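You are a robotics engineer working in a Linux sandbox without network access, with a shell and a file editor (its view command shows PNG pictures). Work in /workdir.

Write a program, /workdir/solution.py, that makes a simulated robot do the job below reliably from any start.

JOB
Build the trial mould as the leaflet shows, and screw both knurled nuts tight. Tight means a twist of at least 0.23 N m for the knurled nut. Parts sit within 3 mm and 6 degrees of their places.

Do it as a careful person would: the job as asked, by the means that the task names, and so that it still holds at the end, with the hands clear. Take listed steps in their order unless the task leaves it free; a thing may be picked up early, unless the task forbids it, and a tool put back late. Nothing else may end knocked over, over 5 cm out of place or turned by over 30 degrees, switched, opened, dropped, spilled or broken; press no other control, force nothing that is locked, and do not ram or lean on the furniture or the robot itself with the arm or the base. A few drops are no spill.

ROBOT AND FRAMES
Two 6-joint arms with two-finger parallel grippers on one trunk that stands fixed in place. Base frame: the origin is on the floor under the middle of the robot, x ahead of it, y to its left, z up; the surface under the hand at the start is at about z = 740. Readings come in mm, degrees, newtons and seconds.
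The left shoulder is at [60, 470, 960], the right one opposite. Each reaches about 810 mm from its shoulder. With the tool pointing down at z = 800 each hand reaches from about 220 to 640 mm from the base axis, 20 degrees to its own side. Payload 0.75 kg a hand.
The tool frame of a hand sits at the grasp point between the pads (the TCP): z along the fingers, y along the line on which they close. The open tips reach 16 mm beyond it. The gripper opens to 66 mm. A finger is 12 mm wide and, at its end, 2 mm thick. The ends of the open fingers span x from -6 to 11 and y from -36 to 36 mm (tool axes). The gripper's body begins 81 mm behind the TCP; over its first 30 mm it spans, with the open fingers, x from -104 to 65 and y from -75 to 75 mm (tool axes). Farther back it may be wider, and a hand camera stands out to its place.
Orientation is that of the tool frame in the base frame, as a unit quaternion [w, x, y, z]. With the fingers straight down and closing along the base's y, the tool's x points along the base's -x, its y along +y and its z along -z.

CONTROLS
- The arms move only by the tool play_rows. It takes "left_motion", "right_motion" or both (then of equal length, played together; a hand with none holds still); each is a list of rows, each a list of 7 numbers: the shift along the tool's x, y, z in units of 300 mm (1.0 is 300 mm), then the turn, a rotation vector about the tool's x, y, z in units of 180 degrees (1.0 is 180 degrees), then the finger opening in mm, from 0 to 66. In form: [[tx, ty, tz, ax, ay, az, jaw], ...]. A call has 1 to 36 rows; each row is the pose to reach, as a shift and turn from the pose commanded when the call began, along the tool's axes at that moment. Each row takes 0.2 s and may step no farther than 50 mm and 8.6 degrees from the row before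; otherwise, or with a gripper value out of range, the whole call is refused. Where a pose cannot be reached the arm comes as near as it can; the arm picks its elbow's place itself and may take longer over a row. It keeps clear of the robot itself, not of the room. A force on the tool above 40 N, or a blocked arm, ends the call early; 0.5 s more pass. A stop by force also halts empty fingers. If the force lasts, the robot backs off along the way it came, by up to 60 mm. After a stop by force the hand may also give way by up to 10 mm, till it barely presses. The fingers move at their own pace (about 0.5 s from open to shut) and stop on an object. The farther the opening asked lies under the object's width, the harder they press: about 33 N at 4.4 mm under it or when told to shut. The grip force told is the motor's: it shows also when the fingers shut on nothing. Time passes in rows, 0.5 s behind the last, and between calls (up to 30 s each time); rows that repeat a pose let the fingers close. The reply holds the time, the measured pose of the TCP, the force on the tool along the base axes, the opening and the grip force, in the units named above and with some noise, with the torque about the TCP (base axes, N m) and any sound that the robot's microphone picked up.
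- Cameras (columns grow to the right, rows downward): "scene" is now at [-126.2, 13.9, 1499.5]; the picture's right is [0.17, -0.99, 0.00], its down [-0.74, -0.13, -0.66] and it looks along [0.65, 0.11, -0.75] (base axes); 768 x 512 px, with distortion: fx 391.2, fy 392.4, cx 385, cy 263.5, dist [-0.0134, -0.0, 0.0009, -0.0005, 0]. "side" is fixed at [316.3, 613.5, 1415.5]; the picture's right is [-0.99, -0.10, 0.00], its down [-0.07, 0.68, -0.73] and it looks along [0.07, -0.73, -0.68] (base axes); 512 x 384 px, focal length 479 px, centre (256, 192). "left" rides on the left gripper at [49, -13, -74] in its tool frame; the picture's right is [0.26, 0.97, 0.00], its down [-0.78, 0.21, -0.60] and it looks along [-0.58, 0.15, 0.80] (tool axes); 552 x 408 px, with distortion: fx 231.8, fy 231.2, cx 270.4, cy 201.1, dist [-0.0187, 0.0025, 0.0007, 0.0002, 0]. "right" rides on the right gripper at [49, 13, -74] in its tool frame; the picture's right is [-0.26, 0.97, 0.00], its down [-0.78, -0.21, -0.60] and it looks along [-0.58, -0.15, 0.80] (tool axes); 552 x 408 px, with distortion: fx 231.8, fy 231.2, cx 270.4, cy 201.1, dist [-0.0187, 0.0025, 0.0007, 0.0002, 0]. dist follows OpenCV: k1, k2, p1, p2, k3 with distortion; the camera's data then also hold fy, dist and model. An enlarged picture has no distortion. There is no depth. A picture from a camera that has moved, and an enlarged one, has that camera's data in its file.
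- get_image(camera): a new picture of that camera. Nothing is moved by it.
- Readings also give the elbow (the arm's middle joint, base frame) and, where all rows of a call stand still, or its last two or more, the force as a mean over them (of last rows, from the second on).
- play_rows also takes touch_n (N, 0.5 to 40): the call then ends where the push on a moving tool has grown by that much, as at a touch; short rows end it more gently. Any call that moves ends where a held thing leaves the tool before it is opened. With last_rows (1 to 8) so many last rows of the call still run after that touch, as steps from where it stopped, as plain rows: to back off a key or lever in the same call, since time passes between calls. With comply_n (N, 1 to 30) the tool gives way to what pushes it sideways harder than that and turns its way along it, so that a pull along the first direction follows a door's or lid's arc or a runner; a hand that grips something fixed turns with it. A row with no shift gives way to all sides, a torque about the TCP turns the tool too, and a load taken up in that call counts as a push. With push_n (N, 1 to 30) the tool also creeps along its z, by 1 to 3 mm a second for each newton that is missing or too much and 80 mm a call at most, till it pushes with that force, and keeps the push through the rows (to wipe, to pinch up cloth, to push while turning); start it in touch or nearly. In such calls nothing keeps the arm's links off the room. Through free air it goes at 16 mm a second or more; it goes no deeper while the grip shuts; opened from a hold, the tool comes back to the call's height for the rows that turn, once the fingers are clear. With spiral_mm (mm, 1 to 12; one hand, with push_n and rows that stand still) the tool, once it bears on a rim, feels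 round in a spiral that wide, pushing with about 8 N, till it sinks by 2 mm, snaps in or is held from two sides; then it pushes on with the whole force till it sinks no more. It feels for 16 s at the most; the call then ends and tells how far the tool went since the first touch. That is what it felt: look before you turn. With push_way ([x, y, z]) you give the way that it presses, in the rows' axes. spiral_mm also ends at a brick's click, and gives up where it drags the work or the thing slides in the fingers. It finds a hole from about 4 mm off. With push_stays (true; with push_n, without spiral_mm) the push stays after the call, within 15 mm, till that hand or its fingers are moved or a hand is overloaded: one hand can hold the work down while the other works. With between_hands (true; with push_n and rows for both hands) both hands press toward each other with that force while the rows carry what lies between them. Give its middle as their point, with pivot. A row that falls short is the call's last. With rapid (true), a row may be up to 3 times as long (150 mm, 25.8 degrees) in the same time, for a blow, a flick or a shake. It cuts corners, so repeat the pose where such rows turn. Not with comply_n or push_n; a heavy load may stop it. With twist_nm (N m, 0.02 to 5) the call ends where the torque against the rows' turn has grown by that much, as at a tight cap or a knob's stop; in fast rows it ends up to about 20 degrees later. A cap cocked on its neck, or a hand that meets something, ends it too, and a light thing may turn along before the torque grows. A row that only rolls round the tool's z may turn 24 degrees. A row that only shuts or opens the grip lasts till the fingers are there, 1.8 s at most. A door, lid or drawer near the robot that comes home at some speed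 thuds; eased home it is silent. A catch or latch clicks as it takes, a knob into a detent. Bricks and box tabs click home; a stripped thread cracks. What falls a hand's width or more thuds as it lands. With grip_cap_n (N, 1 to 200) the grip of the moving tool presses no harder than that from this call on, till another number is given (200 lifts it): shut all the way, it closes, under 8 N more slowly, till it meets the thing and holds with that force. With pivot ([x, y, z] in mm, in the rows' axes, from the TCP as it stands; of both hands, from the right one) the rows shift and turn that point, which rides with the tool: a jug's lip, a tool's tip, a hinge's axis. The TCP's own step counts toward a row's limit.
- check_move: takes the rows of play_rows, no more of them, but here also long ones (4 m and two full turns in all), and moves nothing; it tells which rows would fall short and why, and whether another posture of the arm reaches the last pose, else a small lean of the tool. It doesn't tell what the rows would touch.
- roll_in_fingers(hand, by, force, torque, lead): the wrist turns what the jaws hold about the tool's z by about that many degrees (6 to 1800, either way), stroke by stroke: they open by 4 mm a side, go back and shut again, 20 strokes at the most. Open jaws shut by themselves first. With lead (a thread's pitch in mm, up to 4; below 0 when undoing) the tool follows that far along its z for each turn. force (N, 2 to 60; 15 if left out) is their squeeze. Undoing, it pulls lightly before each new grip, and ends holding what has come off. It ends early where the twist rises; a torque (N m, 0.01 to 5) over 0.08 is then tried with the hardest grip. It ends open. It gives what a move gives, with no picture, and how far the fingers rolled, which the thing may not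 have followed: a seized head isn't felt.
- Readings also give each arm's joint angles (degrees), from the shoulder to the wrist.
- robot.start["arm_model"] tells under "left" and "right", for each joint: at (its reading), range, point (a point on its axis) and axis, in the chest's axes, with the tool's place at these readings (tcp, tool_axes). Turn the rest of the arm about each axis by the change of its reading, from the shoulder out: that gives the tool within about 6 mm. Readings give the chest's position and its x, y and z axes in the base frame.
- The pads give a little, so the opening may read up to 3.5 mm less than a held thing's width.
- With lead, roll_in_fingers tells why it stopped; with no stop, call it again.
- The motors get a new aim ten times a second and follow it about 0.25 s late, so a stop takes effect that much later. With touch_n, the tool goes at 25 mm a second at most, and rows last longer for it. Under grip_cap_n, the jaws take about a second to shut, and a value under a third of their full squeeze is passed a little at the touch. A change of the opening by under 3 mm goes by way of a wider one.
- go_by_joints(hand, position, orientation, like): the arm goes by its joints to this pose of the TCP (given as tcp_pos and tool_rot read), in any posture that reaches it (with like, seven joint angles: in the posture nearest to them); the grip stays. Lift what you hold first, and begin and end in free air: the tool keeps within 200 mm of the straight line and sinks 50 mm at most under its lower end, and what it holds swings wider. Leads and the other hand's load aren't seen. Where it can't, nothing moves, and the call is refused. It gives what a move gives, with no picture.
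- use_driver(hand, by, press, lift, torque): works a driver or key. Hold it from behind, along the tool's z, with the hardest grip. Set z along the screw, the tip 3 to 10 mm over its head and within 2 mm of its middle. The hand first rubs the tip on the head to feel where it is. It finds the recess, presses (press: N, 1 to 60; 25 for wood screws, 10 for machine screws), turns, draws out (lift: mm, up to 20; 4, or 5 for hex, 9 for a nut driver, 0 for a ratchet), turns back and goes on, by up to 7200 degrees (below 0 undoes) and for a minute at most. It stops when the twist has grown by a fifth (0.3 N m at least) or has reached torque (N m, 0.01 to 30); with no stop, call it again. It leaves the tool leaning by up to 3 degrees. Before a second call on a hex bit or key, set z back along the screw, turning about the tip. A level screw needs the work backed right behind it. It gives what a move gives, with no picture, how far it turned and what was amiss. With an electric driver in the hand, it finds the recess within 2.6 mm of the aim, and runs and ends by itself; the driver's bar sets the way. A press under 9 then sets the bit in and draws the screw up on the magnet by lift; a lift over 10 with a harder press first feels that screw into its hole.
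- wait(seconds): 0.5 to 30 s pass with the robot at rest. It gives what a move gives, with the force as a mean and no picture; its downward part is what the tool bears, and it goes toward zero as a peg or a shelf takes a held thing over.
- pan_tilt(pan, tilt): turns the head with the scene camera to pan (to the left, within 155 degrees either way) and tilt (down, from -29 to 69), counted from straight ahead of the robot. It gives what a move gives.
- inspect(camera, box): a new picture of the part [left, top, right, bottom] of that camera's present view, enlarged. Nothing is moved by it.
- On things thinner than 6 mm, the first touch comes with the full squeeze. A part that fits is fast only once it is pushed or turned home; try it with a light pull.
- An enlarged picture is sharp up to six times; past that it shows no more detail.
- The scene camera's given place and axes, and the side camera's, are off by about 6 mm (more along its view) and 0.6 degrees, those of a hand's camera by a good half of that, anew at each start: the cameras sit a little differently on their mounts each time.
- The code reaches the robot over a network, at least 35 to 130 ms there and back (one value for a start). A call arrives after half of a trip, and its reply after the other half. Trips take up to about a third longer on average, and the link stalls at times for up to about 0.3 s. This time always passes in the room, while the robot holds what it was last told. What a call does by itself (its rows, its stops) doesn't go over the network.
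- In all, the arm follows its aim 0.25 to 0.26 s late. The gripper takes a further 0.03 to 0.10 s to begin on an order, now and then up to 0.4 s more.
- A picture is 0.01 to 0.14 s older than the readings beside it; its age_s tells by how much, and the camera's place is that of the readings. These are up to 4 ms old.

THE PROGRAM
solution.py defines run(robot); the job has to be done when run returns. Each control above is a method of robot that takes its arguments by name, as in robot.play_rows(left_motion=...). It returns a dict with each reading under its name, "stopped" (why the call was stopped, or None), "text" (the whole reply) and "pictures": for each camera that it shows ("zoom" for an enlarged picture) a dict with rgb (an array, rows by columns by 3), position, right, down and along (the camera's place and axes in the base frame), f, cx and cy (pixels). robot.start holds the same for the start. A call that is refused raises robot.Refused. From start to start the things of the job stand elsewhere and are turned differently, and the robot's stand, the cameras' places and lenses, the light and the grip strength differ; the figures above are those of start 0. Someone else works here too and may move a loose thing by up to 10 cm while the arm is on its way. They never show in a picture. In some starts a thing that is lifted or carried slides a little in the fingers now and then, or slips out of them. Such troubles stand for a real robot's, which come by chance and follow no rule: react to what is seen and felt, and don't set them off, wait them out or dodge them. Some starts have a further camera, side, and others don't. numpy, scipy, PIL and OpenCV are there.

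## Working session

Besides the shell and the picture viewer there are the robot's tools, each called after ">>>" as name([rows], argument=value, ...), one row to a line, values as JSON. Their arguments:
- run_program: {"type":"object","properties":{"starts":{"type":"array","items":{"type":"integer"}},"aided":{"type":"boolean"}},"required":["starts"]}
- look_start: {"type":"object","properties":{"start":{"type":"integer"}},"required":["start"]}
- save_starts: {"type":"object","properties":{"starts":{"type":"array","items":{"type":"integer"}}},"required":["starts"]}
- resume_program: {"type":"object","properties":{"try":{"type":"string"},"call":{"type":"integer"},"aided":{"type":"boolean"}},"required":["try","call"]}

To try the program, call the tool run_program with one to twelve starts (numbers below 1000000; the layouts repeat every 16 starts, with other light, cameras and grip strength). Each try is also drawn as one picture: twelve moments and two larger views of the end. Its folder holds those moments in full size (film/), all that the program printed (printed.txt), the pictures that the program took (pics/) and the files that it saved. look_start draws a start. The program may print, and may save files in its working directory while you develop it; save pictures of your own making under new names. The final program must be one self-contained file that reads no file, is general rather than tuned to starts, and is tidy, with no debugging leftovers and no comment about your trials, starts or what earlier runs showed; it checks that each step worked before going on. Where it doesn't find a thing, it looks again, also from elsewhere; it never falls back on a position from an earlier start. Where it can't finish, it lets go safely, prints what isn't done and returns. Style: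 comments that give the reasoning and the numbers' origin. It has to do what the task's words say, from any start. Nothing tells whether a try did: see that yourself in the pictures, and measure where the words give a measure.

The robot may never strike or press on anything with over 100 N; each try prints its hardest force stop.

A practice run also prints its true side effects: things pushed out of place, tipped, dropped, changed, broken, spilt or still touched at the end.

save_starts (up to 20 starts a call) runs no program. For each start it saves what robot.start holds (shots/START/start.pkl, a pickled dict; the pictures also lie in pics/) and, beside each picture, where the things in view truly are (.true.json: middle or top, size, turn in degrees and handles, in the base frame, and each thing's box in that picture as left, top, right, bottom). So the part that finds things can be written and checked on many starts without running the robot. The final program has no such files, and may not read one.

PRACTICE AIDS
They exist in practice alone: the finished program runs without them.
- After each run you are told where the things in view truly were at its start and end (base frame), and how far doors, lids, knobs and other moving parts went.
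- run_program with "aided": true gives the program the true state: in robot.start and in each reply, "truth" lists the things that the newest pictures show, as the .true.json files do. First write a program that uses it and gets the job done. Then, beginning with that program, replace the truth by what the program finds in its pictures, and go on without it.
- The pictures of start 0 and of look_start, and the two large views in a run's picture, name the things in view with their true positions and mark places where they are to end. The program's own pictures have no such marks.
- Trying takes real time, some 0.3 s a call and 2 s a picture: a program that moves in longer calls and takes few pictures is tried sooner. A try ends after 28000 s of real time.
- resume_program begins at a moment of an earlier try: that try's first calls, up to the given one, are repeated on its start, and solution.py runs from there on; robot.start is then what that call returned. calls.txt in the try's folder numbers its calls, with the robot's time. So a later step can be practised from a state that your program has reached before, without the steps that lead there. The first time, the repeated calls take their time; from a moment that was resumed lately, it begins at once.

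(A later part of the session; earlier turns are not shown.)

```bash
cd /workdir; python3 -c "
import numpy, scipy, cv2, PIL; print(numpy.__version__, scipy.__version__, cv2.__version__, PIL.__version__)"
python3 -c "import matplotlib" ; python3 -c "import numba"; which gcc g++ cc
python3 - <<'E'
import json,pickle,glob
for s in range(16):
    d=pickle.load(open(f'shots/{s}/start.pkl','rb'))
    T={}
    for f in glob.glob(f'shots/{s}/pics/*.true.json'):
        for t in json.load(open(f))['things']:
            T[(t['name'],tuple(t['centre']))]=t
    print('== start',s, list(d['pictures']), d['left_tcp_pos'], d['right_tcp_pos'], d['head pan, tilt'], d['chest position'])
    for k in sorted(T):
        t=T[k]; print('   ',t['name'],t['centre'],t['size'],t['yaw'],t['foot_top_z'])
E
```

```text
2.3.5 1.16.1 4.12.0 12.3.0
== start 0 ['scene', 'right', 'left', 'side'] [336.7, 107.2, 1046.1] [387.1, -222.6, 987.3] [9.8, 48.7] [0.1, 0.0, 960.0]
    cavity plate [526.0, 196.0, 750.0] [128.0, 56.0, 20.0] 91.0 [740.0, 760.0]
    copper insert [291.0, -178.0, 750.0] [26.0, 30.0, 20.0] -56.0 [740.0, 760.0]
    copper insert [368.0, -142.0, 750.0] [26.0, 30.0, 20.0] -51.0 [740.0, 760.0]
    core plate [432.0, 164.0, 749.0] [128.0, 56.0, 18.0] -100.0 [740.0, 758.0]
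    ejector plate [336.0, -62.0, 770.0] [70.0, 50.0, 60.0] -94.0 [740.0, 799.0]
    guide bush [445.0, -219.0, 753.0] [24.0, 24.0, 26.0] 61.0 [740.0, 766.0]
    guide bush [511.0, -315.0, 753.0] [24.0, 24.0, 26.0] -64.0 [740.0, 766.0]
    knurled nut [269.0, -41.0, 748.0] [28.0, 28.0, 17.0] 1.0 [740.0, 757.0]
    knurled nut [498.0, -255.0, 748.0] [28.0, 28.0, 17.0] 140.0 [740.0, 757.0]
    locating ring [348.0, -275.0, 745.0] [50.0, 50.0, 11.0] -61.0 [740.0, 751.0]
    mould base plate [492.0, -22.0, 796.0] [176.0, 84.0, 111.0] -83.0 [740.0, 851.0]
    return spring [388.0, 7.0, 750.0] [15.0, 14.0, 19.0] -142.0 [740.0, 759.0]
    return spring [455.0, -141.0, 750.0] [15.0, 14.0, 19.0] -136.0 [740.0, 759.0]
    riser block [285.0, 49.0, 756.0] [26.0, 56.0, 32.0] 113.0 [740.0, 772.0]
    riser block [296.0, 122.0, 756.0] [26.0, 56.0, 32.0] -120.0 [740.0, 772.0]
    sprue bush [513.0, -168.0, 755.0] [24.0, 24.0, 30.0] -57.0 [740.0, 770.0]
== start 1 ['scene', 'right', 'left', 'side'] [453.0, 325.9, 984.2] [340.2, -91.0, 985.0] [-5.1, 47.4] [0.0, 0.0, 959.8]
    cavity plate [533.0, 228.0, 750.0] [128.0, 56.0, 20.0] -77.0 [740.0, 760.0]
    copper insert [395.0, -85.0, 750.0] [26.0, 30.0, 20.0] -109.0 [740.0, 760.0]
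    copper insert [484.0, -192.0, 750.0] [26.0, 30.0, 20.0] -46.0 [740.0, 760.0]
    core plate [427.0, 258.0, 749.0] [128.0, 56.0, 18.0] -98.0 [740.0, 758.0]
    ejector plate [323.0, 302.0, 770.0] [70.0, 50.0, 60.0] 130.0 [740.0, 799.0]
    guide bush [281.0, 73.0, 753.0] [24.0, 24.0, 26.0] 140.0 [740.0, 766.0]
    guide bush [599.0, -209.0, 753.0] [24.0, 24.0, 26.0] 84.0 [740.0, 766.0]
    knurled nut [336.0, 9.0, 748.0] [28.0, 28.0, 17.0] 16.0 [740.0, 757.0]
    knurled nut [463.0, -91.0, 748.0] [28.0, 28.0, 17.0] -7.0 [740.0, 757.0]
    locating ring [294.0, -57.0, 745.0] [50.0, 50.0, 11.0] 23.0 [740.0, 751.0]
    mould base plate [510.0, 38.0, 796.0] [176.0, 84.0, 111.0] -72.0 [740.0, 851.0]
    return spring [292.0, -154.0, 750.0] [15.0, 14.0, 19.0] -139.0 [740.0, 759.0]
    return spring [388.0, 94.0, 750.0] [15.0, 14.0, 19.0] 145.0 [740.0, 759.0]
    riser block [332.0, -217.0, 756.0] [26.0, 56.0, 32.0] 30.0 [740.0, 772.0]
    riser block [335.0, 182.0, 756.0] [26.0, 56.0, 32.0] -68.0 [740.0, 772.0]
    sprue bush [345.0, 63.0, 755.0] [24.0, 24.0, 30.0] -110.0 [740.0, 770.0]
== start 2 ['scene', 'right', 'left', 'side'] [282.1, 65.5, 1081.9] [413.7, -323.3, 1060.2] [1.2, 55.5] [0.0, -0.1, 960.0]
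    cavity plate [592.0, 153.0, 750.0] [128.0, 56.0, 20.0] -82.0 [740.0, 760.0]
    copper insert [358.0, -287.0, 750.0] [26.0, 30.0, 20.0] 72.0 [740.0, 760.0]
    copper insert [622.0, -281.0, 750.0] [26.0, 30.0, 20.0] 40.0 [740.0, 760.0]
    core plate [487.0, 160.0, 749.0] [128.0, 56.0, 18.0] -97.0 [740.0, 758.0]
    ejector plate [332.0, 214.0, 770.0] [70.0, 50.0, 60.0] 178.0 [740.0, 799.0]
    guide bush [375.0, -73.0, 753.0] [24.0, 24.0, 26.0] 26.0 [740.0, 766.0]
    guide bush [617.0, -97.0, 753.0] [24.0, 24.0, 26.0] -94.0 [740.0, 766.0]
    knurled nut [339.0, -228.0, 748.0] [28.0, 28.0, 17.0] -51.0 [740.0, 757.0]
    knurled nut [562.0, -265.0, 748.0] [28.0, 28.0, 17.0] -149.0 [740.0, 757.0]
    locating ring [400.0, -136.0, 745.0] [50.0, 50.0, 11.0] 17.0 [740.0, 751.0]
    mould base plate [540.0, -25.0, 796.0] [176.0, 84.0, 111.0] -90.0 [740.0, 851.0]
    return spring [332.0, 79.0, 750.0] [15.0, 14.0, 19.0] 50.0 [740.0, 759.0]
    return spring [429.0, -230.0, 750.0] [15.0, 14.0, 19.0] -132.0 [740.0, 759.0]
    riser block [401.0, 46.0, 756.0] [26.0, 56.0, 32.0] 154.0 [740.0, 772.0]
    riser block [571.0, -184.0, 756.0] [26.0, 56.0, 32.0] -122.0 [740.0, 772.0]
    sprue bush [459.0, 64.0, 755.0] [24.0, 24.0, 30.0] -3.0 [740.0, 770.0]
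== start 3 ['scene', 'right', 'left', 'side'] [340.8, 93.8, 1001.1] [310.9, -168.3, 1061.7] [-9.3, 59.1] [-0.2, 0.1, 960.1]
    cavity plate [591.0, 155.0, 750.0] [128.0, 56.0, 20.0] -91.0 [740.0, 760.0]
    copper insert [328.0, 21.0, 750.0] [26.0, 30.0, 20.0] 152.0 [740.0, 760.0]
    copper insert [472.0, -229.0, 750.0] [26.0, 30.0, 20.0] -139.0 [740.0, 760.0]
    core plate [485.0, 167.0, 749.0] [128.0, 56.0, 18.0] 97.0 [740.0, 758.0]
    ejector plate [360.0, 188.0, 770.0] [70.0, 50.0, 60.0] 62.0 [740.0, 799.0]
    guide bush [381.0, 32.0, 753.0] [24.0, 24.0, 26.0] -91.0 [740.0, 766.0]
    guide bush [383.0, -274.0, 753.0] [24.0, 24.0, 26.0] 15.0 [740.0, 766.0]
    knurled nut [436.0, -298.0, 748.0] [28.0, 28.0, 17.0] 134.0 [740.0, 757.0]
    knurled nut [568.0, -153.0, 748.0] [28.0, 28.0, 17.0] -99.0 [740.0, 757.0]
    locating ring [357.0, -195.0, 745.0] [50.0, 50.0, 11.0] 113.0 [740.0, 751.0]
    mould base plate [528.0, -23.0, 796.0] [176.0, 84.0, 111.0] -92.0 [740.0, 851.0]
    return spring [512.0, -180.0, 750.0] [15.0, 14.0, 19.0] -173.0 [740.0, 759.0]
    return spring [574.0, -205.0, 750.0] [15.0, 14.0, 19.0] -173.0 [740.0, 759.0]
    riser block [328.0, -105.0, 756.0] [26.0, 56.0, 32.0] 0.0 [740.0, 772.0]
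    riser block [383.0, 92.0, 756.0] [26.0, 56.0, 32.0] -36.0 [740.0, 772.0]
    sprue bush [612.0, -90.0, 755.0] [24.0, 24.0, 30.0] 122.0 [740.0, 770.0]
== start 4 ['scene', 'right', 'left', 'side'] [389.4, 150.1, 954.4] [321.9, -145.8, 1036.9] [-3.5, 51.9] [0.1, 0.1, 960.2]
    cavity plate [530.0, 195.0, 750.0] [128.0, 56.0, 20.0] -95.0 [740.0, 760.0]
    copper insert [278.0, 54.0, 750.0] [26.0, 30.0, 20.0] 14.0 [740.0, 760.0]
    copper insert [321.0, -45.0, 750.0] [26.0, 30.0, 20.0] 51.0 [740.0, 760.0]
    core plate [426.0, 198.0, 749.0] [128.0, 56.0, 18.0] -71.0 [740.0, 758.0]
    ejector plate [288.0, 217.0, 770.0] [70.0, 50.0, 60.0] 49.0 [740.0, 799.0]
    guide bush [308.0, -269.0, 753.0] [24.0, 24.0, 26.0] 122.0 [740.0, 766.0]
    guide bush [383.0, 64.0, 753.0] [24.0, 24.0, 26.0] 99.0 [740.0, 766.0]
    knurled nut [481.0, -104.0, 748.0] [28.0, 28.0, 17.0] -11.0 [740.0, 757.0]
    knurled nut [537.0, -145.0, 748.0] [28.0, 28.0, 17.0] -47.0 [740.0, 757.0]
    locating ring [476.0, -230.0, 745.0] [50.0, 50.0, 11.0] 76.0 [740.0, 751.0]
    mould base plate [490.0, 25.0, 796.0] [176.0, 84.0, 111.0] -90.0 [740.0, 851.0]
    return spring [305.0, -155.0, 750.0] [15.0, 14.0, 19.0] 24.0 [740.0, 759.0]
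    return spring [379.0, -71.0, 750.0] [15.0, 14.0, 19.0] -45.0 [740.0, 759.0]
    riser block [326.0, -215.0, 756.0] [26.0, 56.0, 32.0] 79.0 [740.0, 772.0]
    riser block [328.0, 116.0, 756.0] [26.0, 56.0, 32.0] -101.0 [740.0, 772.0]
    sprue bush [566.0, 17.0, 755.0] [24.0, 24.0, 30.0] -16.0 [740.0, 770.0]
== start 5 ['scene', 'right', 'left', 'side'] [345.3, 74.4, 1008.9] [353.9, -222.4, 1036.8] [-8.7, 40.6] [0.1, -0.0, 959.9]
    cavity plate [643.0, 121.0, 750.0] [128.0, 56.0, 20.0] -82.0 [740.0, 760.0]
    copper insert [528.0, -47.0, 750.0] [26.0, 30.0, 20.0] -129.0 [740.0, 760.0]
    copper insert [635.0, -348.0, 750.0] [26.0, 30.0, 20.0] -78.0 [740.0, 760.0]
    core plate [515.0, 108.0, 749.0] [128.0, 56.0, 18.0] -114.0 [740.0, 758.0]
    ejector plate [399.0, 122.0, 770.0] [70.0, 50.0, 60.0] -63.0 [740.0, 799.0]
    guide bush [378.0, -292.0, 753.0] [24.0, 24.0, 26.0] -82.0 [740.0, 766.0]
    guide bush [519.0, -214.0, 753.0] [24.0, 24.0, 26.0] 81.0 [740.0, 766.0]
    knurled nut [408.0, -180.0, 748.0] [28.0, 28.0, 17.0] 104.0 [740.0, 757.0]
    knurled nut [544.0, -365.0, 748.0] [28.0, 28.0, 17.0] 170.0 [740.0, 757.0]
    locating ring [452.0, -304.0, 745.0] [50.0, 50.0, 11.0] -114.0 [740.0, 751.0]
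    mould base plate [614.0, -75.0, 796.0] [176.0, 84.0, 111.0] -94.0 [740.0, 851.0]
    return spring [470.0, -192.0, 750.0] [15.0, 14.0, 19.0] -96.0 [740.0, 759.0]
    return spring [485.0, -154.0, 750.0] [15.0, 14.0, 19.0] -1.0 [740.0, 759.0]
    riser block [417.0, -58.0, 756.0] [26.0, 56.0, 32.0] -94.0 [740.0, 772.0]
    riser block [611.0, -221.0, 756.0] [26.0, 56.0, 32.0] -63.0 [740.0, 772.0]
    sprue bush [528.0, -276.0, 755.0] [24.0, 24.0, 30.0] 149.0 [740.0, 770.0]
== start 6 ['scene', 'right', 'left', 'side'] [415.1, 305.2, 1014.0] [343.5, -76.4, 989.6] [23.1, 47.9] [0.0, -0.1, 960.1]
    cavity plate [585.0, 377.0, 750.0] [128.0, 56.0, 20.0] -79.0 [740.0, 760.0]
    copper insert [369.0, 161.0, 750.0] [26.0, 30.0, 20.0] 67.0 [740.0, 760.0]
    copper insert [421.0, 280.0, 750.0] [26.0, 30.0, 20.0] -45.0 [740.0, 760.0]
    core plate [481.0, 402.0, 749.0] [128.0, 56.0, 18.0] -99.0 [740.0, 758.0]
    ejector plate [388.0, 382.0, 770.0] [70.0, 50.0, 60.0] -90.0 [740.0, 799.0]
    guide bush [361.0, 66.0, 753.0] [24.0, 24.0, 26.0] 49.0 [740.0, 766.0]
    guide bush [605.0, 37.0, 753.0] [24.0, 24.0, 26.0] 39.0 [740.0, 766.0]
    knurled nut [527.0, 19.0, 748.0] [28.0, 28.0, 17.0] 106.0 [740.0, 757.0]
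    knurled nut [583.0, -43.0, 748.0] [28.0, 28.0, 17.0] 21.0 [740.0, 757.0]
    locating ring [445.0, 72.0, 745.0] [50.0, 50.0, 11.0] -43.0 [740.0, 751.0]
    mould base plate [571.0, 174.0, 796.0] [176.0, 84.0, 111.0] 90.0 [740.0, 851.0]
    return spring [333.0, -93.0, 750.0] [15.0, 14.0, 19.0] 65.0 [740.0, 759.0]
    return spring [494.0, 208.0, 750.0] [15.0, 14.0, 19.0] 53.0 [740.0, 759.0]
    riser block [315.0, 406.0, 756.0] [26.0, 56.0, 32.0] -14.0 [740.0, 772.0]
    riser block [360.0, 241.0, 756.0] [26.0, 56.0, 32.0] -23.0 [740.0, 772.0]
    sprue bush [460.0, -22.0, 755.0] [24.0, 24.0, 30.0] 116.0 [740.0, 770.0]
== start 7 ['scene', 'right', 'left', 'side'] [336.5, 107.9, 1047.0] [335.8, -109.0, 1044.4] [7.7, 42.3] [0.1, 0.0, 960.1]
    cavity plate [591.0, 226.0, 750.0] [128.0, 56.0, 20.0] -83.0 [740.0, 760.0]
    copper insert [380.0, 28.0, 750.0] [26.0, 30.0, 20.0] 45.0 [740.0, 760.0]
    copper insert [507.0, -192.0, 750.0] [26.0, 30.0, 20.0] -154.0 [740.0, 760.0]
    core plate [474.0, 224.0, 749.0] [128.0, 56.0, 18.0] -97.0 [740.0, 758.0]
    ejector plate [364.0, 227.0, 770.0] [70.0, 50.0, 60.0] -78.0 [740.0, 799.0]
    guide bush [432.0, 82.0, 753.0] [24.0, 24.0, 26.0] -18.0 [740.0, 766.0]
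    guide bush [455.0, -116.0, 753.0] [24.0, 24.0, 26.0] 28.0 [740.0, 766.0]
    knurled nut [502.0, -269.0, 748.0] [28.0, 28.0, 17.0] 3.0 [740.0, 757.0]
    knurled nut [602.0, -198.0, 748.0] [28.0, 28.0, 17.0] 115.0 [740.0, 757.0]
    locating ring [425.0, -259.0, 745.0] [50.0, 50.0, 11.0] 39.0 [740.0, 751.0]
    mould base plate [533.0, 28.0, 796.0] [176.0, 84.0, 111.0] -86.0 [740.0, 851.0]
    return spring [421.0, 126.0, 750.0] [15.0, 14.0, 19.0] -152.0 [740.0, 759.0]
    return spring [609.0, -37.0, 750.0] [15.0, 14.0, 19.0] 133.0 [740.0, 759.0]
    riser block [352.0, 137.0, 756.0] [26.0, 56.0, 32.0] 66.0 [740.0, 772.0]
    riser block [557.0, -126.0, 756.0] [26.0, 56.0, 32.0] 115.0 [740.0, 772.0]
    sprue bush [338.0, -242.0, 755.0] [24.0, 24.0, 30.0] -122.0 [740.0, 770.0]
== start 8 ['scene', 'right', 'left', 'side'] [277.7, 81.1, 1053.9] [308.8, -172.0, 1053.7] [-4.1, 54.0] [0.1, -0.1, 960.0]
    cavity plate [533.0, 156.0, 750.0] [128.0, 56.0, 20.0] -81.0 [740.0, 760.0]
    copper insert [318.0, -74.0, 750.0] [26.0, 30.0, 20.0] 163.0 [740.0, 760.0]
    copper insert [399.0, 32.0, 750.0] [26.0, 30.0, 20.0] -38.0 [740.0, 760.0]
    core plate [420.0, 145.0, 749.0] [128.0, 56.0, 18.0] -92.0 [740.0, 758.0]
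    ejector plate [313.0, 177.0, 770.0] [70.0, 50.0, 60.0] -130.0 [740.0, 799.0]
    guide bush [507.0, -255.0, 753.0] [24.0, 24.0, 26.0] -109.0 [740.0, 766.0]
    guide bush [565.0, -55.0, 753.0] [24.0, 24.0, 26.0] 83.0 [740.0, 766.0]
    knurled nut [434.0, -175.0, 748.0] [28.0, 28.0, 17.0] -55.0 [740.0, 757.0]
    knurled nut [561.0, -244.0, 748.0] [28.0, 28.0, 17.0] -41.0 [740.0, 757.0]
    locating ring [296.0, -291.0, 745.0] [50.0, 50.0, 11.0] 62.0 [740.0, 751.0]
    mould base plate [490.0, -44.0, 796.0] [176.0, 84.0, 111.0] -88.0 [740.0, 851.0]
    return spring [380.0, -111.0, 750.0] [15.0, 14.0, 19.0] -158.0 [740.0, 759.0]
    return spring [489.0, -205.0, 750.0] [15.0, 14.0, 19.0] -72.0 [740.0, 759.0]
    riser block [283.0, 45.0, 756.0] [26.0, 56.0, 32.0] 70.0 [740.0, 772.0]
    riser block [391.0, -260.0, 756.0] [26.0, 56.0, 32.0] -115.0 [740.0, 772.0]
    sprue bush [287.0, -18.0, 755.0] [24.0, 24.0, 30.0] 121.0 [740.0, 770.0]
== start 9 ['scene', 'right', 'left', 'side'] [366.2, 201.3, 1036.9] [262.2, -123.0, 1081.9] [-17.5, 52.7] [0.0, 0.0, 960.1]
    cavity plate [570.0, 213.0, 750.0] [128.0, 56.0, 20.0] -96.0 [740.0, 760.0]
    copper insert [353.0, -262.0, 750.0] [26.0, 30.0, 20.0] 26.0 [740.0, 760.0]
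    copper insert [464.0, 96.0, 750.0] [26.0, 30.0, 20.0] -172.0 [740.0, 760.0]
    core plate [474.0, 216.0, 749.0] [128.0, 56.0, 18.0] -95.0 [740.0, 758.0]
    ejector plate [365.0, 240.0, 770.0] [70.0, 50.0, 60.0] 39.0 [740.0, 799.0]
    guide bush [389.0, -142.0, 753.0] [24.0, 24.0, 26.0] -20.0 [740.0, 766.0]
    guide bush [479.0, -76.0, 753.0] [24.0, 24.0, 26.0] -147.0 [740.0, 766.0]
    knurled nut [404.0, 93.0, 748.0] [28.0, 28.0, 17.0] 34.0 [740.0, 757.0]
    knurled nut [558.0, -248.0, 748.0] [28.0, 28.0, 17.0] -169.0 [740.0, 757.0]
    locating ring [541.0, -158.0, 745.0] [50.0, 50.0, 11.0] 51.0 [740.0, 751.0]
    mould base plate [573.0, -5.0, 796.0] [176.0, 84.0, 111.0] -97.0 [740.0, 851.0]
    return spring [318.0, -53.0, 750.0] [15.0, 14.0, 19.0] 60.0 [740.0, 759.0]
    return spring [436.0, -205.0, 750.0] [15.0, 14.0, 19.0] 44.0 [740.0, 759.0]
    riser block [362.0, 17.0, 756.0] [26.0, 56.0, 32.0] 99.0 [740.0, 772.0]
    riser block [386.0, 151.0, 756.0] [26.0, 56.0, 32.0] 96.0 [740.0, 772.0]
    sprue bush [306.0, 96.0, 755.0] [24.0, 24.0, 30.0] 64.0 [740.0, 770.0]
== start 10 ['scene', 'right', 'left', 'side'] [336.7, 106.9, 978.7] [316.6, -157.5, 1027.5] [-2.7, 61.9] [0.1, 0.0, 960.0]
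    cavity plate [551.0, 167.0, 750.0] [128.0, 56.0, 20.0] -92.0 [740.0, 760.0]
    copper insert [330.0, -160.0, 750.0] [26.0, 30.0, 20.0] -11.0 [740.0, 760.0]
    copper insert [537.0, -161.0, 750.0] [26.0, 30.0, 20.0] 138.0 [740.0, 760.0]
    core plate [413.0, 165.0, 749.0] [128.0, 56.0, 18.0] -93.0 [740.0, 758.0]
    ejector plate [322.0, 188.0, 770.0] [70.0, 50.0, 60.0] 4.0 [740.0, 799.0]
    guide bush [274.0, -107.0, 753.0] [24.0, 24.0, 26.0] -140.0 [740.0, 766.0]
    guide bush [651.0, -279.0, 753.0] [24.0, 24.0, 26.0] -62.0 [740.0, 766.0]
    knurled nut [373.0, -293.0, 748.0] [28.0, 28.0, 17.0] 97.0 [740.0, 757.0]
    knurled nut [470.0, -318.0, 748.0] [28.0, 28.0, 17.0] 53.0 [740.0, 757.0]
    locating ring [299.0, -235.0, 745.0] [50.0, 50.0, 11.0] 147.0 [740.0, 751.0]
    mould base plate [500.0, -11.0, 796.0] [176.0, 84.0, 111.0] -89.0 [740.0, 851.0]
    return spring [321.0, -7.0, 750.0] [15.0, 14.0, 19.0] -34.0 [740.0, 759.0]
    return spring [415.0, -116.0, 750.0] [15.0, 14.0, 19.0] 60.0 [740.0, 759.0]
    riser block [302.0, 38.0, 756.0] [26.0, 56.0, 32.0] 76.0 [740.0, 772.0]
    riser block [330.0, 106.0, 756.0] [26.0, 56.0, 32.0] 155.0 [740.0, 772.0]
    sprue bush [407.0, 42.0, 755.0] [24.0, 24.0, 30.0] -26.0 [740.0, 770.0]
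== start 11 ['scene', 'right', 'left', 'side'] [348.9, 53.4, 978.2] [366.1, -307.5, 1055.6] [11.6, 49.0] [-0.0, 0.0, 960.0]
    cavity plate [640.0, 101.0, 750.0] [128.0, 56.0, 20.0] -95.0 [740.0, 760.0]
    copper insert [368.0, -177.0, 750.0] [26.0, 30.0, 20.0] -52.0 [740.0, 760.0]
    copper insert [391.0, -285.0, 750.0] [26.0, 30.0, 20.0] 157.0 [740.0, 760.0]
    core plate [506.0, 110.0, 749.0] [128.0, 56.0, 18.0] -63.0 [740.0, 758.0]
    ejector plate [382.0, 148.0, 770.0] [70.0, 50.0, 60.0] 123.0 [740.0, 799.0]
    guide bush [590.0, -226.0, 753.0] [24.0, 24.0, 26.0] -47.0 [740.0, 766.0]
    guide bush [656.0, -343.0, 753.0] [24.0, 24.0, 26.0] 154.0 [740.0, 766.0]
    knurled nut [497.0, 1.0, 748.0] [28.0, 28.0, 17.0] -92.0 [740.0, 757.0]
    knurled nut [664.0, -108.0, 748.0] [28.0, 28.0, 17.0] 27.0 [740.0, 757.0]
    locating ring [485.0, -214.0, 745.0] [50.0, 50.0, 11.0] 106.0 [740.0, 751.0]
    mould base plate [590.0, -75.0, 796.0] [176.0, 84.0, 111.0] -90.0 [740.0, 851.0]
    return spring [461.0, -151.0, 750.0] [15.0, 14.0, 19.0] -98.0 [740.0, 759.0]
    return spring [486.0, -289.0, 750.0] [15.0, 14.0, 19.0] 103.0 [740.0, 759.0]
    riser block [394.0, 55.0, 756.0] [26.0, 56.0, 32.0] 71.0 [740.0, 772.0]
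    riser block [445.0, -35.0, 756.0] [26.0, 56.0, 32.0] 18.0 [740.0, 772.0]
    sprue bush [619.0, -278.0, 755.0] [24.0, 24.0, 30.0] -125.0 [740.0, 770.0]
== start 12 ['scene', 'right', 'left', 'side'] [329.6, 127.7, 999.0] [393.5, -233.2, 1031.7] [-9.0, 51.5] [-0.2, -0.0, 959.9]
    cavity plate [539.0, 172.0, 750.0] [128.0, 56.0, 20.0] -98.0 [740.0, 760.0]
    copper insert [441.0, -141.0, 750.0] [26.0, 30.0, 20.0] -95.0 [740.0, 760.0]
    copper insert [483.0, -199.0, 750.0] [26.0, 30.0, 20.0] 23.0 [740.0, 760.0]
    core plate [414.0, 158.0, 749.0] [128.0, 56.0, 18.0] -86.0 [740.0, 758.0]
    ejector plate [317.0, 193.0, 770.0] [70.0, 50.0, 60.0] 95.0 [740.0, 799.0]
    guide bush [322.0, -74.0, 753.0] [24.0, 24.0, 26.0] -118.0 [740.0, 766.0]
    guide bush [389.0, -266.0, 753.0] [24.0, 24.0, 26.0] -77.0 [740.0, 766.0]
    knurled nut [457.0, -260.0, 748.0] [28.0, 28.0, 17.0] -100.0 [740.0, 757.0]
    knurled nut [551.0, -175.0, 748.0] [28.0, 28.0, 17.0] 69.0 [740.0, 757.0]
    locating ring [321.0, -242.0, 745.0] [50.0, 50.0, 11.0] 108.0 [740.0, 751.0]
    mould base plate [518.0, -19.0, 796.0] [176.0, 84.0, 111.0] -82.0 [740.0, 851.0]
    return spring [335.0, -186.0, 750.0] [15.0, 14.0, 19.0] -10.0 [740.0, 759.0]
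    return spring [341.0, -21.0, 750.0] [15.0, 14.0, 19.0] -95.0 [740.0, 759.0]
    riser block [312.0, 112.0, 756.0] [26.0, 56.0, 32.0] 93.0 [740.0, 772.0]
    riser block [395.0, 32.0, 756.0] [26.0, 56.0, 32.0] 10.0 [740.0, 772.0]
    sprue bush [320.0, 27.0, 755.0] [24.0, 24.0, 30.0] 132.0 [740.0, 770.0]
== start 13 ['scene', 'right', 'left', 'side'] [282.8, 60.8, 1080.2] [388.1, -308.4, 1035.8] [-2.5, 41.6] [0.0, 0.1, 960.0]
    cavity plate [578.0, 102.0, 750.0] [128.0, 56.0, 20.0] -79.0 [740.0, 760.0]
    copper insert [337.0, -136.0, 750.0] [26.0, 30.0, 20.0] 83.0 [740.0, 760.0]
    copper insert [550.0, -298.0, 750.0] [26.0, 30.0, 20.0] 16.0 [740.0, 760.0]
    core plate [460.0, 123.0, 749.0] [128.0, 56.0, 18.0] -88.0 [740.0, 758.0]
    ejector plate [444.0, -2.0, 770.0] [70.0, 50.0, 60.0] 101.0 [740.0, 799.0]
    guide bush [334.0, -365.0, 753.0] [24.0, 24.0, 26.0] -146.0 [740.0, 766.0]
    guide bush [591.0, -213.0, 753.0] [24.0, 24.0, 26.0] -82.0 [740.0, 766.0]
    knurled nut [459.0, -163.0, 748.0] [28.0, 28.0, 17.0] -58.0 [740.0, 757.0]
    knurled nut [496.0, -235.0, 748.0] [28.0, 28.0, 17.0] -78.0 [740.0, 757.0]
    locating ring [450.0, -304.0, 745.0] [50.0, 50.0, 11.0] 145.0 [740.0, 751.0]
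    mould base plate [558.0, -85.0, 796.0] [176.0, 84.0, 111.0] -83.0 [740.0, 851.0]
    return spring [380.0, -166.0, 750.0] [15.0, 14.0, 19.0] 86.0 [740.0, 759.0]
    return spring [550.0, -231.0, 750.0] [15.0, 14.0, 19.0] 4.0 [740.0, 759.0]
    riser block [351.0, 35.0, 756.0] [26.0, 56.0, 32.0] -168.0 [740.0, 772.0]
    riser block [355.0, -47.0, 756.0] [26.0, 56.0, 32.0] 44.0 [740.0, 772.0]
    sprue bush [326.0, -205.0, 755.0] [24.0, 24.0, 30.0] 27.0 [740.0, 770.0]
== start 14 ['scene', 'right', 'left', 'side'] [284.9, 48.2, 1076.2] [358.8, -213.7, 1041.6] [-7.2, 50.0] [0.1, 0.1, 960.0]
    cavity plate [586.0, 106.0, 750.0] [128.0, 56.0, 20.0] -76.0 [740.0, 760.0]
    copper insert [333.0, -6.0, 750.0] [26.0, 30.0, 20.0] -83.0 [740.0, 760.0]
    copper insert [377.0, -281.0, 750.0] [26.0, 30.0, 20.0] 180.0 [740.0, 760.0]
    core plate [493.0, 90.0, 749.0] [128.0, 56.0, 18.0] -91.0 [740.0, 758.0]
    ejector plate [375.0, 142.0, 770.0] [70.0, 50.0, 60.0] -152.0 [740.0, 799.0]
    guide bush [364.0, -211.0, 753.0] [24.0, 24.0, 26.0] 18.0 [740.0, 766.0]
    guide bush [598.0, -265.0, 753.0] [24.0, 24.0, 26.0] -141.0 [740.0, 766.0]
    knurled nut [380.0, -157.0, 748.0] [28.0, 28.0, 17.0] 156.0 [740.0, 757.0]
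    knurled nut [614.0, -135.0, 748.0] [28.0, 28.0, 17.0] -23.0 [740.0, 757.0]
    locating ring [434.0, -37.0, 745.0] [50.0, 50.0, 11.0] -149.0 [740.0, 751.0]
    mould base plate [533.0, -90.0, 796.0] [176.0, 84.0, 111.0] -86.0 [740.0, 851.0]
    return spring [306.0, -302.0, 750.0] [15.0, 14.0, 19.0] 24.0 [740.0, 759.0]
    return spring [465.0, -327.0, 750.0] [15.0, 14.0, 19.0] 169.0 [740.0, 759.0]
    riser block [353.0, -92.0, 756.0] [26.0, 56.0, 32.0] -161.0 [740.0, 772.0]
    riser block [390.0, 66.0, 756.0] [26.0, 56.0, 32.0] 74.0 [740.0, 772.0]
    sprue bush [430.0, -251.0, 755.0] [24.0, 24.0, 30.0] 114.0 [740.0, 770.0]
== start 15 ['scene', 'right', 'left', 'side'] [382.5, 250.9, 997.8] [344.7, -70.9, 973.7] [21.8, 51.9] [-0.0, -0.0, 960.0]
    cavity plate [580.0, 315.0, 750.0] [128.0, 56.0, 20.0] -88.0 [740.0, 760.0]
    copper insert [355.0, 318.0, 750.0] [26.0, 30.0, 20.0] -85.0 [740.0, 760.0]
    copper insert [561.0, -160.0, 750.0] [26.0, 30.0, 20.0] -111.0 [740.0, 760.0]
    core plate [452.0, 356.0, 749.0] [128.0, 56.0, 18.0] 3.0 [740.0, 758.0]
    ejector plate [374.0, 222.0, 770.0] [70.0, 50.0, 60.0] 5.0 [740.0, 799.0]
    guide bush [370.0, -24.0, 753.0] [24.0, 24.0, 26.0] -4.0 [740.0, 766.0]
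    guide bush [627.0, -138.0, 753.0] [24.0, 24.0, 26.0] 52.0 [740.0, 766.0]
    knurled nut [544.0, -108.0, 748.0] [28.0, 28.0, 17.0] 92.0 [740.0, 757.0]
    knurled nut [556.0, -36.0, 748.0] [28.0, 28.0, 17.0] 119.0 [740.0, 757.0]
    locating ring [445.0, -53.0, 745.0] [50.0, 50.0, 11.0] -6.0 [740.0, 751.0]
    mould base plate [561.0, 146.0, 796.0] [176.0, 84.0, 111.0] -89.0 [740.0, 851.0]
    return spring [328.0, -150.0, 750.0] [15.0, 14.0, 19.0] -75.0 [740.0, 759.0]
    return spring [500.0, -25.0, 750.0] [15.0, 14.0, 19.0] 46.0 [740.0, 759.0]
    riser block [377.0, 146.0, 756.0] [26.0, 56.0, 32.0] -1.0 [740.0, 772.0]
    riser block [460.0, 209.0, 756.0] [26.0, 56.0, 32.0] 169.0 [740.0, 772.0]
    sprue bush [320.0, -24.0, 755.0] [24.0, 24.0, 30.0] 109.0 [740.0, 770.0]Traceback (most recent call last):
  File "<string>", line 1, in <module>
    import matplotlib
ModuleNotFoundError: No module named 'matplotlib'
Traceback (most recent call last):
  File "<string>", line 1, in <module>
    import numba
ModuleNotFoundError: No module named 'numba'
which: no gcc in (/usr/local/sbin:/usr/local/bin:/usr/sbin:/usr/bin:/sbin:/bin)
which: no g++ in (/usr/local/sbin:/usr/local/bin:/usr/sbin:/usr/bin:/sbin:/bin)
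which: no cc in (/usr/local/sbin:/usr/local/bin:/usr/sbin:/usr/bin:/sbin:/bin)
```

```bash
cd /workdir; python3 - <<'E'
import pickle,numpy as np
from PIL import Image
ims=[]
for s in range(16):
    d=pickle.load(open(f'shots/{s}/start.pkl','rb'))
    ims.append(d['pictures']['scene']['rgb'])
for k in range(4):
    a=np.vstack([np.hstack(ims[4*k:4*k+2]),np.hstack(ims[4*k+2:4*k+4])])
    Image.fromarray(a).save(f'/tmp/m{k}.png')
E
```

```text
(no output)
```

View /tmp/m0.png

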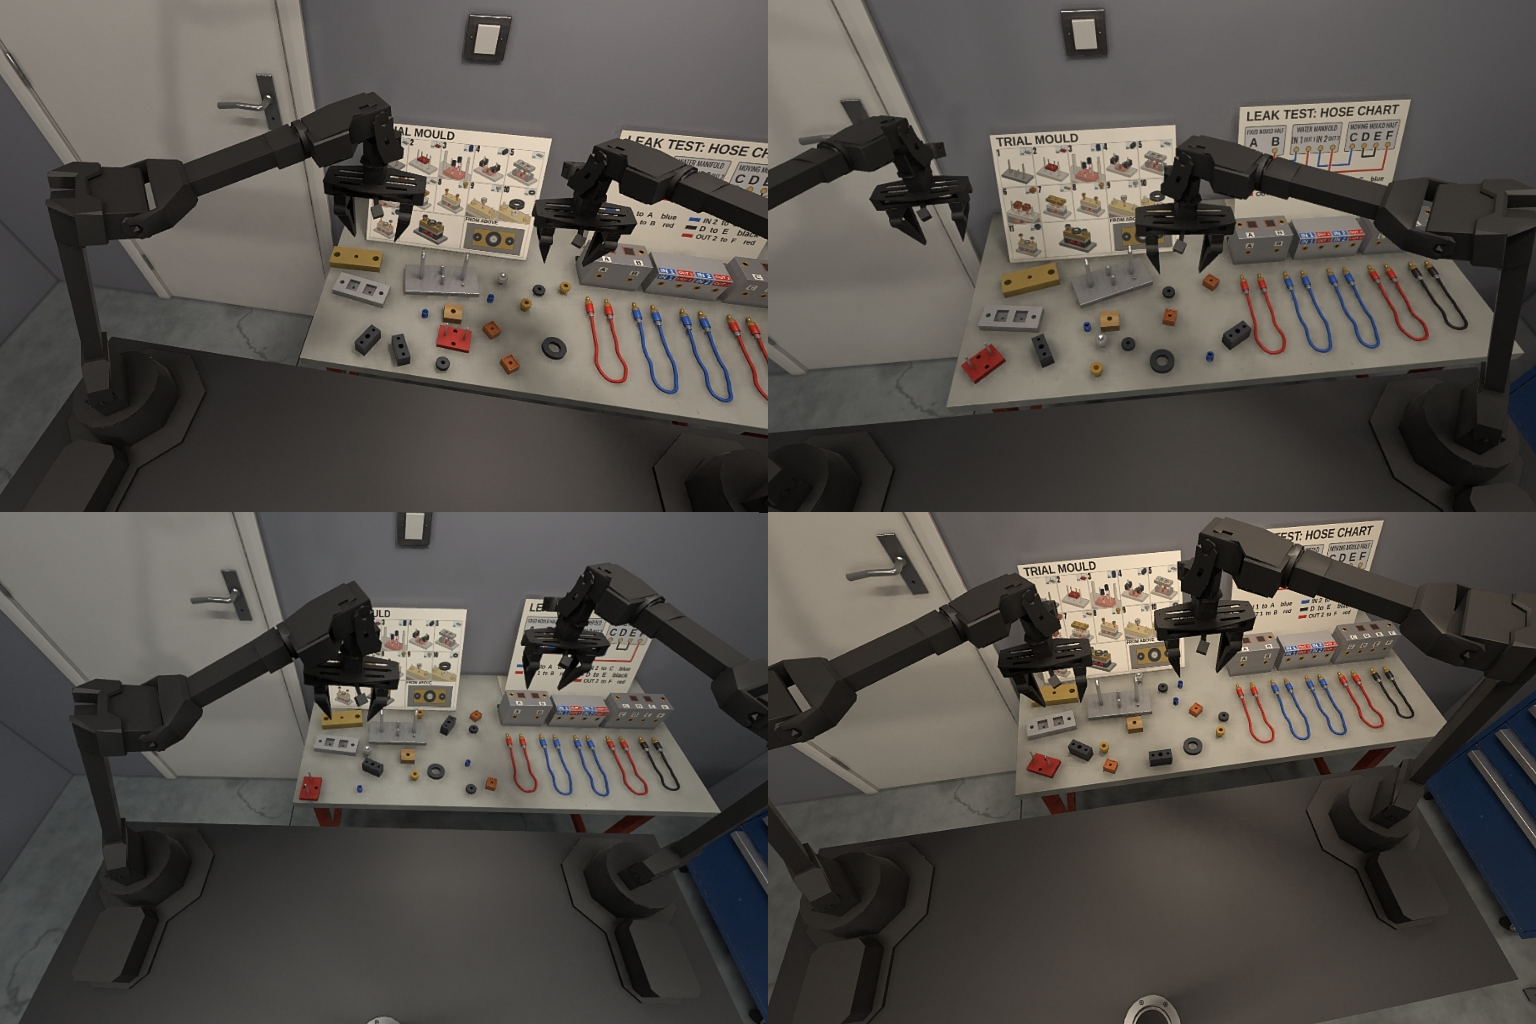

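View /tmp/m1.png

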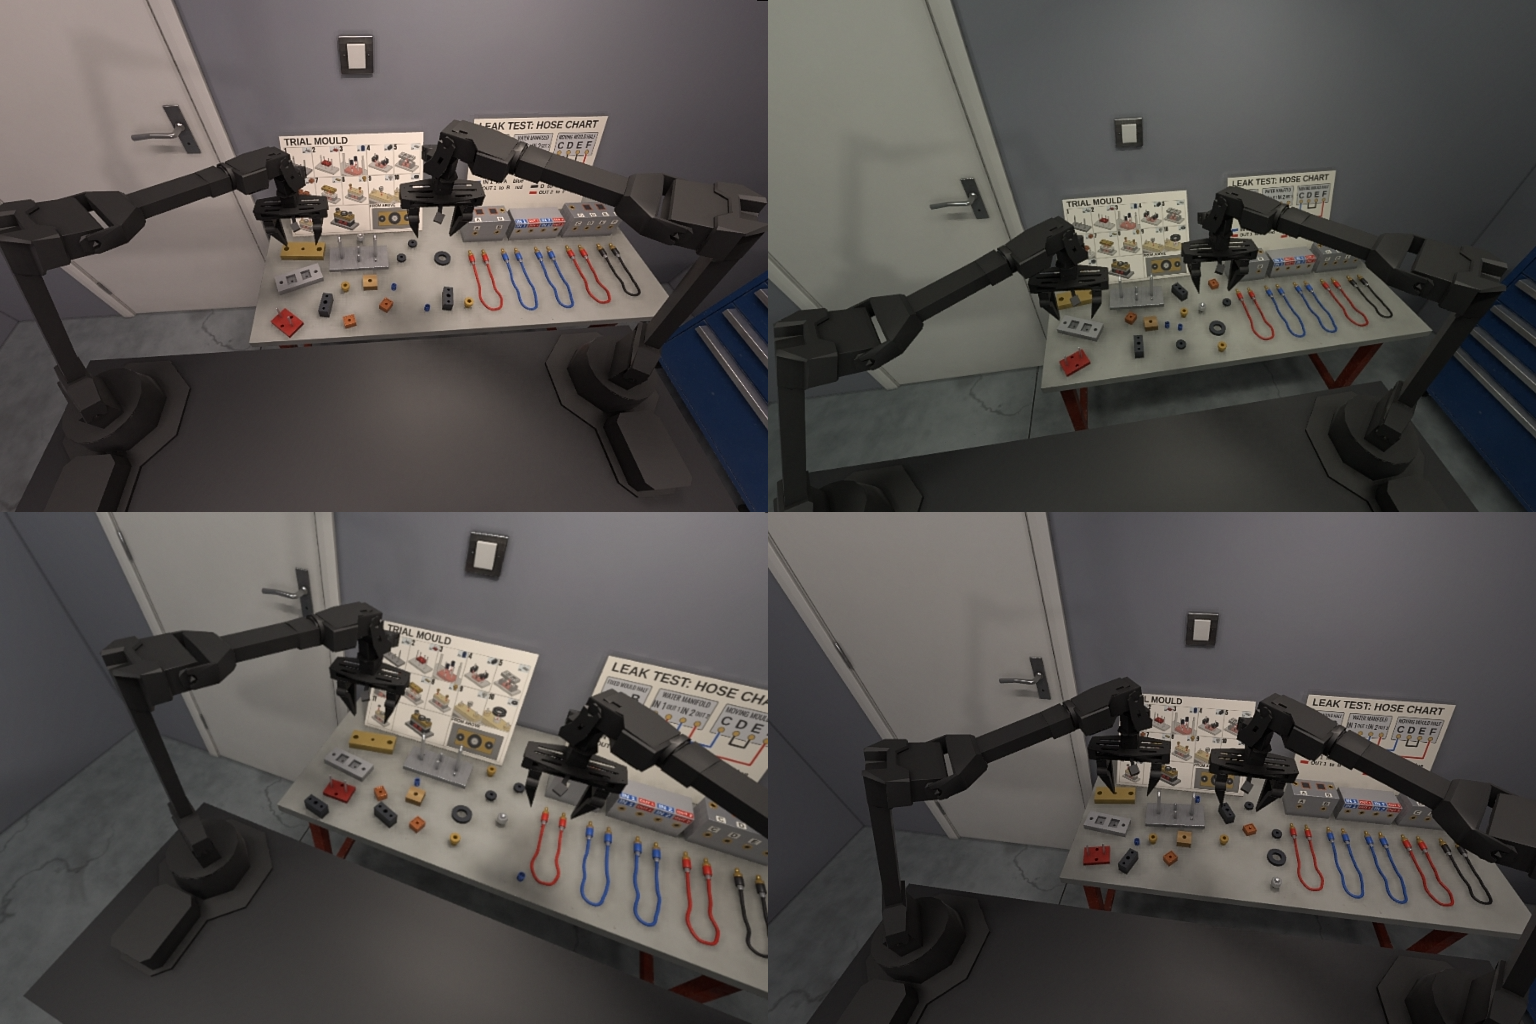

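```bash
mkdir -p /workdir/dev; cd /workdir; cat > solution.py <<'E'
import numpy as np, pickle
from scipy.spatial.transform import Rotation as Rot
from PIL import Image
def proj(p,X):
    d=np.array(X)-p['position']; z=d@p['along']
    return np.array([p['cx']+p['f']*(d@p['right'])/z, p['cy']+p['f']*(d@p['down'])/z])
def run(robot):
    s=robot.start
    r=robot.go_by_joints(hand='left',position=[300,480,1050],orientation=[0,0,1,0]); print(r['text'])
    r=robot.go_by_joints(hand='right',position=[300,-480,1050],orientation=[0,0,1,0]); print(r['text'])
    r=robot.pan_tilt(pan=0,tilt=45); print(r['text']); print(r.keys())
    r=robot.get_image(camera='scene'); p=r['pictures']['scene']; print(r['text'])
    def zoom(X,w,name):
        u,v=proj(p,X)
        r=robot.inspect(camera='scene',box=[int(u-w/2),int(v-w/3),int(u+w/2),int(v+w/3)])
        z=r['pictures']['zoom']; print(name,{k:(v if k!='rgb' else v.shape) for k,v in z.items()})
        Image.fromarray(z['rgb']).save(name+'.png')
        print(r['text'])
    zoom([660,10,860],240,'leaf')
    for i,(y,z) in enumerate([(110,910),(10,910),(-90,910),(110,810),(10,810),(-90,810)]):
        zoom([640+(z-810)*0.5,y,z],90,'leaf%d'%i)
    for t in s['truth']['things'] if isinstance(s['truth'],dict) else s['truth']:
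        print(t)
    for i,X in enumerate([[492,-22,780],[336,-62,760],[432,164,750],[526,196,750],[296,85,750],[420,-150,750],[490,-250,750],[320,-220,750]]):
        zoom(X,120,'part%d'%i)
E
```

```text
(no output)
```

>>> run_program(starts=[0], aided=true)

```text
start 0: the program ran to its end; ended at 9 s after 19 calls; force stops 0; side effects: none; picture: runs/002_start0/film.png
truly, at the start (base frame, mm): mould base plate middle [492.0, -22.0, 796.0], turned -83.0 degrees; ejector plate middle [336.0, -62.0, 770.0], turned -94.0 degrees; core plate middle [432.0, 164.0, 749.0], turned -100.0 degrees; cavity plate middle [526.0, 196.0, 750.0], turned 91.0 degrees; riser block middle [296.0, 122.0, 756.0], turned -120.0 degrees; return spring middle [455.0, -141.0, 750.0], turned -136.0 degrees; copper insert middle [291.0, -178.0, 750.0], turned -56.0 degrees; guide bush middle [511.0, -315.0, 753.0], turned -64.0 degrees; riser block middle [285.0, 49.0, 756.0], turned 113.0 degrees; return spring middle [388.0, 7.0, 750.0], turned -142.0 degrees; copper insert middle [368.0, -142.0, 750.0], turned -51.0 degrees; guide bush middle [445.0, -219.0, 753.0], turned 61.0 degrees; sprue bush middle [513.0, -168.0, 755.0], turned -57.0 degrees; locating ring middle [348.0, -275.0, 745.0], turned -61.0 degrees; knurled nut middle [269.0, -41.0, 748.0], turned 1.0 degrees; knurled nut middle [498.0, -255.0, 748.0], turned 140.0 degrees
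truly, at the end (base frame, mm): mould base plate middle [492.0, -22.0, 796.0], turned -83.0 degrees; ejector plate middle [336.0, -62.0, 770.0], turned -94.0 degrees; core plate middle [432.0, 164.0, 749.0], turned -100.0 degrees; cavity plate middle [526.0, 196.0, 750.0], turned 91.0 degrees; riser block middle [296.0, 122.0, 756.0], turned -120.0 degrees; return spring middle [455.0, -141.0, 750.0], turned -136.0 degrees; copper insert middle [291.0, -178.0, 750.0], turned -56.0 degrees; guide bush middle [511.0, -315.0, 753.0], turned -64.0 degrees; riser block middle [285.0, 49.0, 756.0], turned 113.0 degrees; return spring middle [388.0, 7.0, 750.0], turned -142.0 degrees; copper insert middle [368.0, -142.0, 750.0], turned -51.0 degrees; guide bush middle [445.0, -219.0, 753.0], turned 61.0 degrees; sprue bush middle [513.0, -168.0, 755.0], turned -57.0 degrees; locating ring middle [348.0, -275.0, 745.0], turned -61.0 degrees; knurled nut middle [269.0, -41.0, 748.0], turned 1.0 degrees; knurled nut middle [498.0, -255.0, 748.0], turned 140.0 degrees
, 'f': 2502.2, 'cx': 326.3, 'cy': 48.5, 'age_s': 0.02, 'rgb': (512, 768, 3)}
6.40 times; it has an f, cx and cy of its own
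part1 {'position': array([-1.215e+02,  1.000e-01,  1.505e+03]), 'right': array([ 8.e-04, -1.e+00,  0.e+00]), 'down': array([-7.062e-01, -6.000e-04, -7.080e-01]), 'along': array([ 7.080e-01,  6.000e-04, -7.062e-01]), 'f': 2500.4, 'cx': 204.4, 'cy': -340.4, 'age_s': 0.021, 'rgb': (512, 768, 3)}
6.39 times; it has an f, cx and cy of its own
part2 {'position': array([-1.215e+02,  1.000e-01,  1.505e+03]), 'right': array([ 8.e-04, -1.e+00,  0.e+00]), 'down': array([-7.062e-01, -6.000e-04, -7.080e-01]), 'along': array([ 7.080e-01,  6.000e-04, -7.062e-01]), 'f': 2500.4, 'cx': 832.0, 'cy': -130.0, 'age_s': 0.042, 'rgb': (512, 768, 3)}
6.39 times; it has an f, cx and cy of its own
part3 {'position': array([-1.215e+02,  1.000e-01,  1.505e+03]), 'right': array([ 8.e-04, -1.e+00,  0.e+00]), 'down': array([-7.062e-01, -6.000e-04, -7.080e-01]), 'along': array([ 7.080e-01,  6.000e-04, -7.062e-01]), 'f': 2500.4, 'cx': 883.1, 'cy': 68.1, 'age_s': 0.029, 'rgb': (512, 768, 3)}
6.39 times; it has an f, cx and cy of its own
part4 {'position': array([-1.215e+02,  1.000e-01,  1.505e+03]), 'right': array([ 8.e-04, -1.e+00,  0.e+00]), 'down': array([-7.062e-01, -6.000e-04, -7.080e-01]), 'along': array([ 7.080e-01,  6.000e-04, -7.062e-01]), 'f': 2500.4, 'cx': 639.8, 'cy': -461.5, 'age_s': 0.044, 'rgb': (512, 768, 3)}
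6.39 times; it has an f, cx and cy of its own
part5 {'position': array([-1.215e+02,  1.000e-01,  1.505e+03]), 'right': array([ 8.e-04, -1.e+00,  0.e+00]), 'down': array([-7.062e-01, -6.000e-04, -7.080e-01]), 'along': array([ 7.080e-01,  6.000e-04, -7.062e-01]), 'f': 2498.6, 'cx': -25.9, 'cy': -155.2, 'age_s': 0.029, 'rgb': (512, 768, 3)}
6.39 times; it has an f, cx and cy of its own
part6 {'position': array([-1.215e+02,  1.000e-01,  1.505e+03]), 'right': array([ 8.e-04, -1.e+00,  0.e+00]), 'down': array([-7.062e-01, -6.000e-04, -7.080e-01]), 'along': array([ 7.080e-01,  6.000e-04, -7.062e-01]), 'f': 2493.4, 'cx': -261.5, 'cy': -8.2, 'age_s': 0.04, 'rgb': (512, 768, 3)}
6.37 times; it has an f, cx and cy of its own
part7 {'position': array([-1.215e+02,  1.000e-01,  1.505e+03]), 'right': array([ 8.e-04, -1.e+00,  0.e+00]), 'down': array([-7.062e-01, -6.000e-04, -7.080e-01]), 'along': array([ 7.080e-01,  6.000e-04, -7.062e-01]), 'f': 2489.9, 'cx': -267.5, 'cy': -395.8, 'age_s': 0.038, 'rgb': (512, 768, 3)}
6.36 times; it has an f, cx and cy of its own
```

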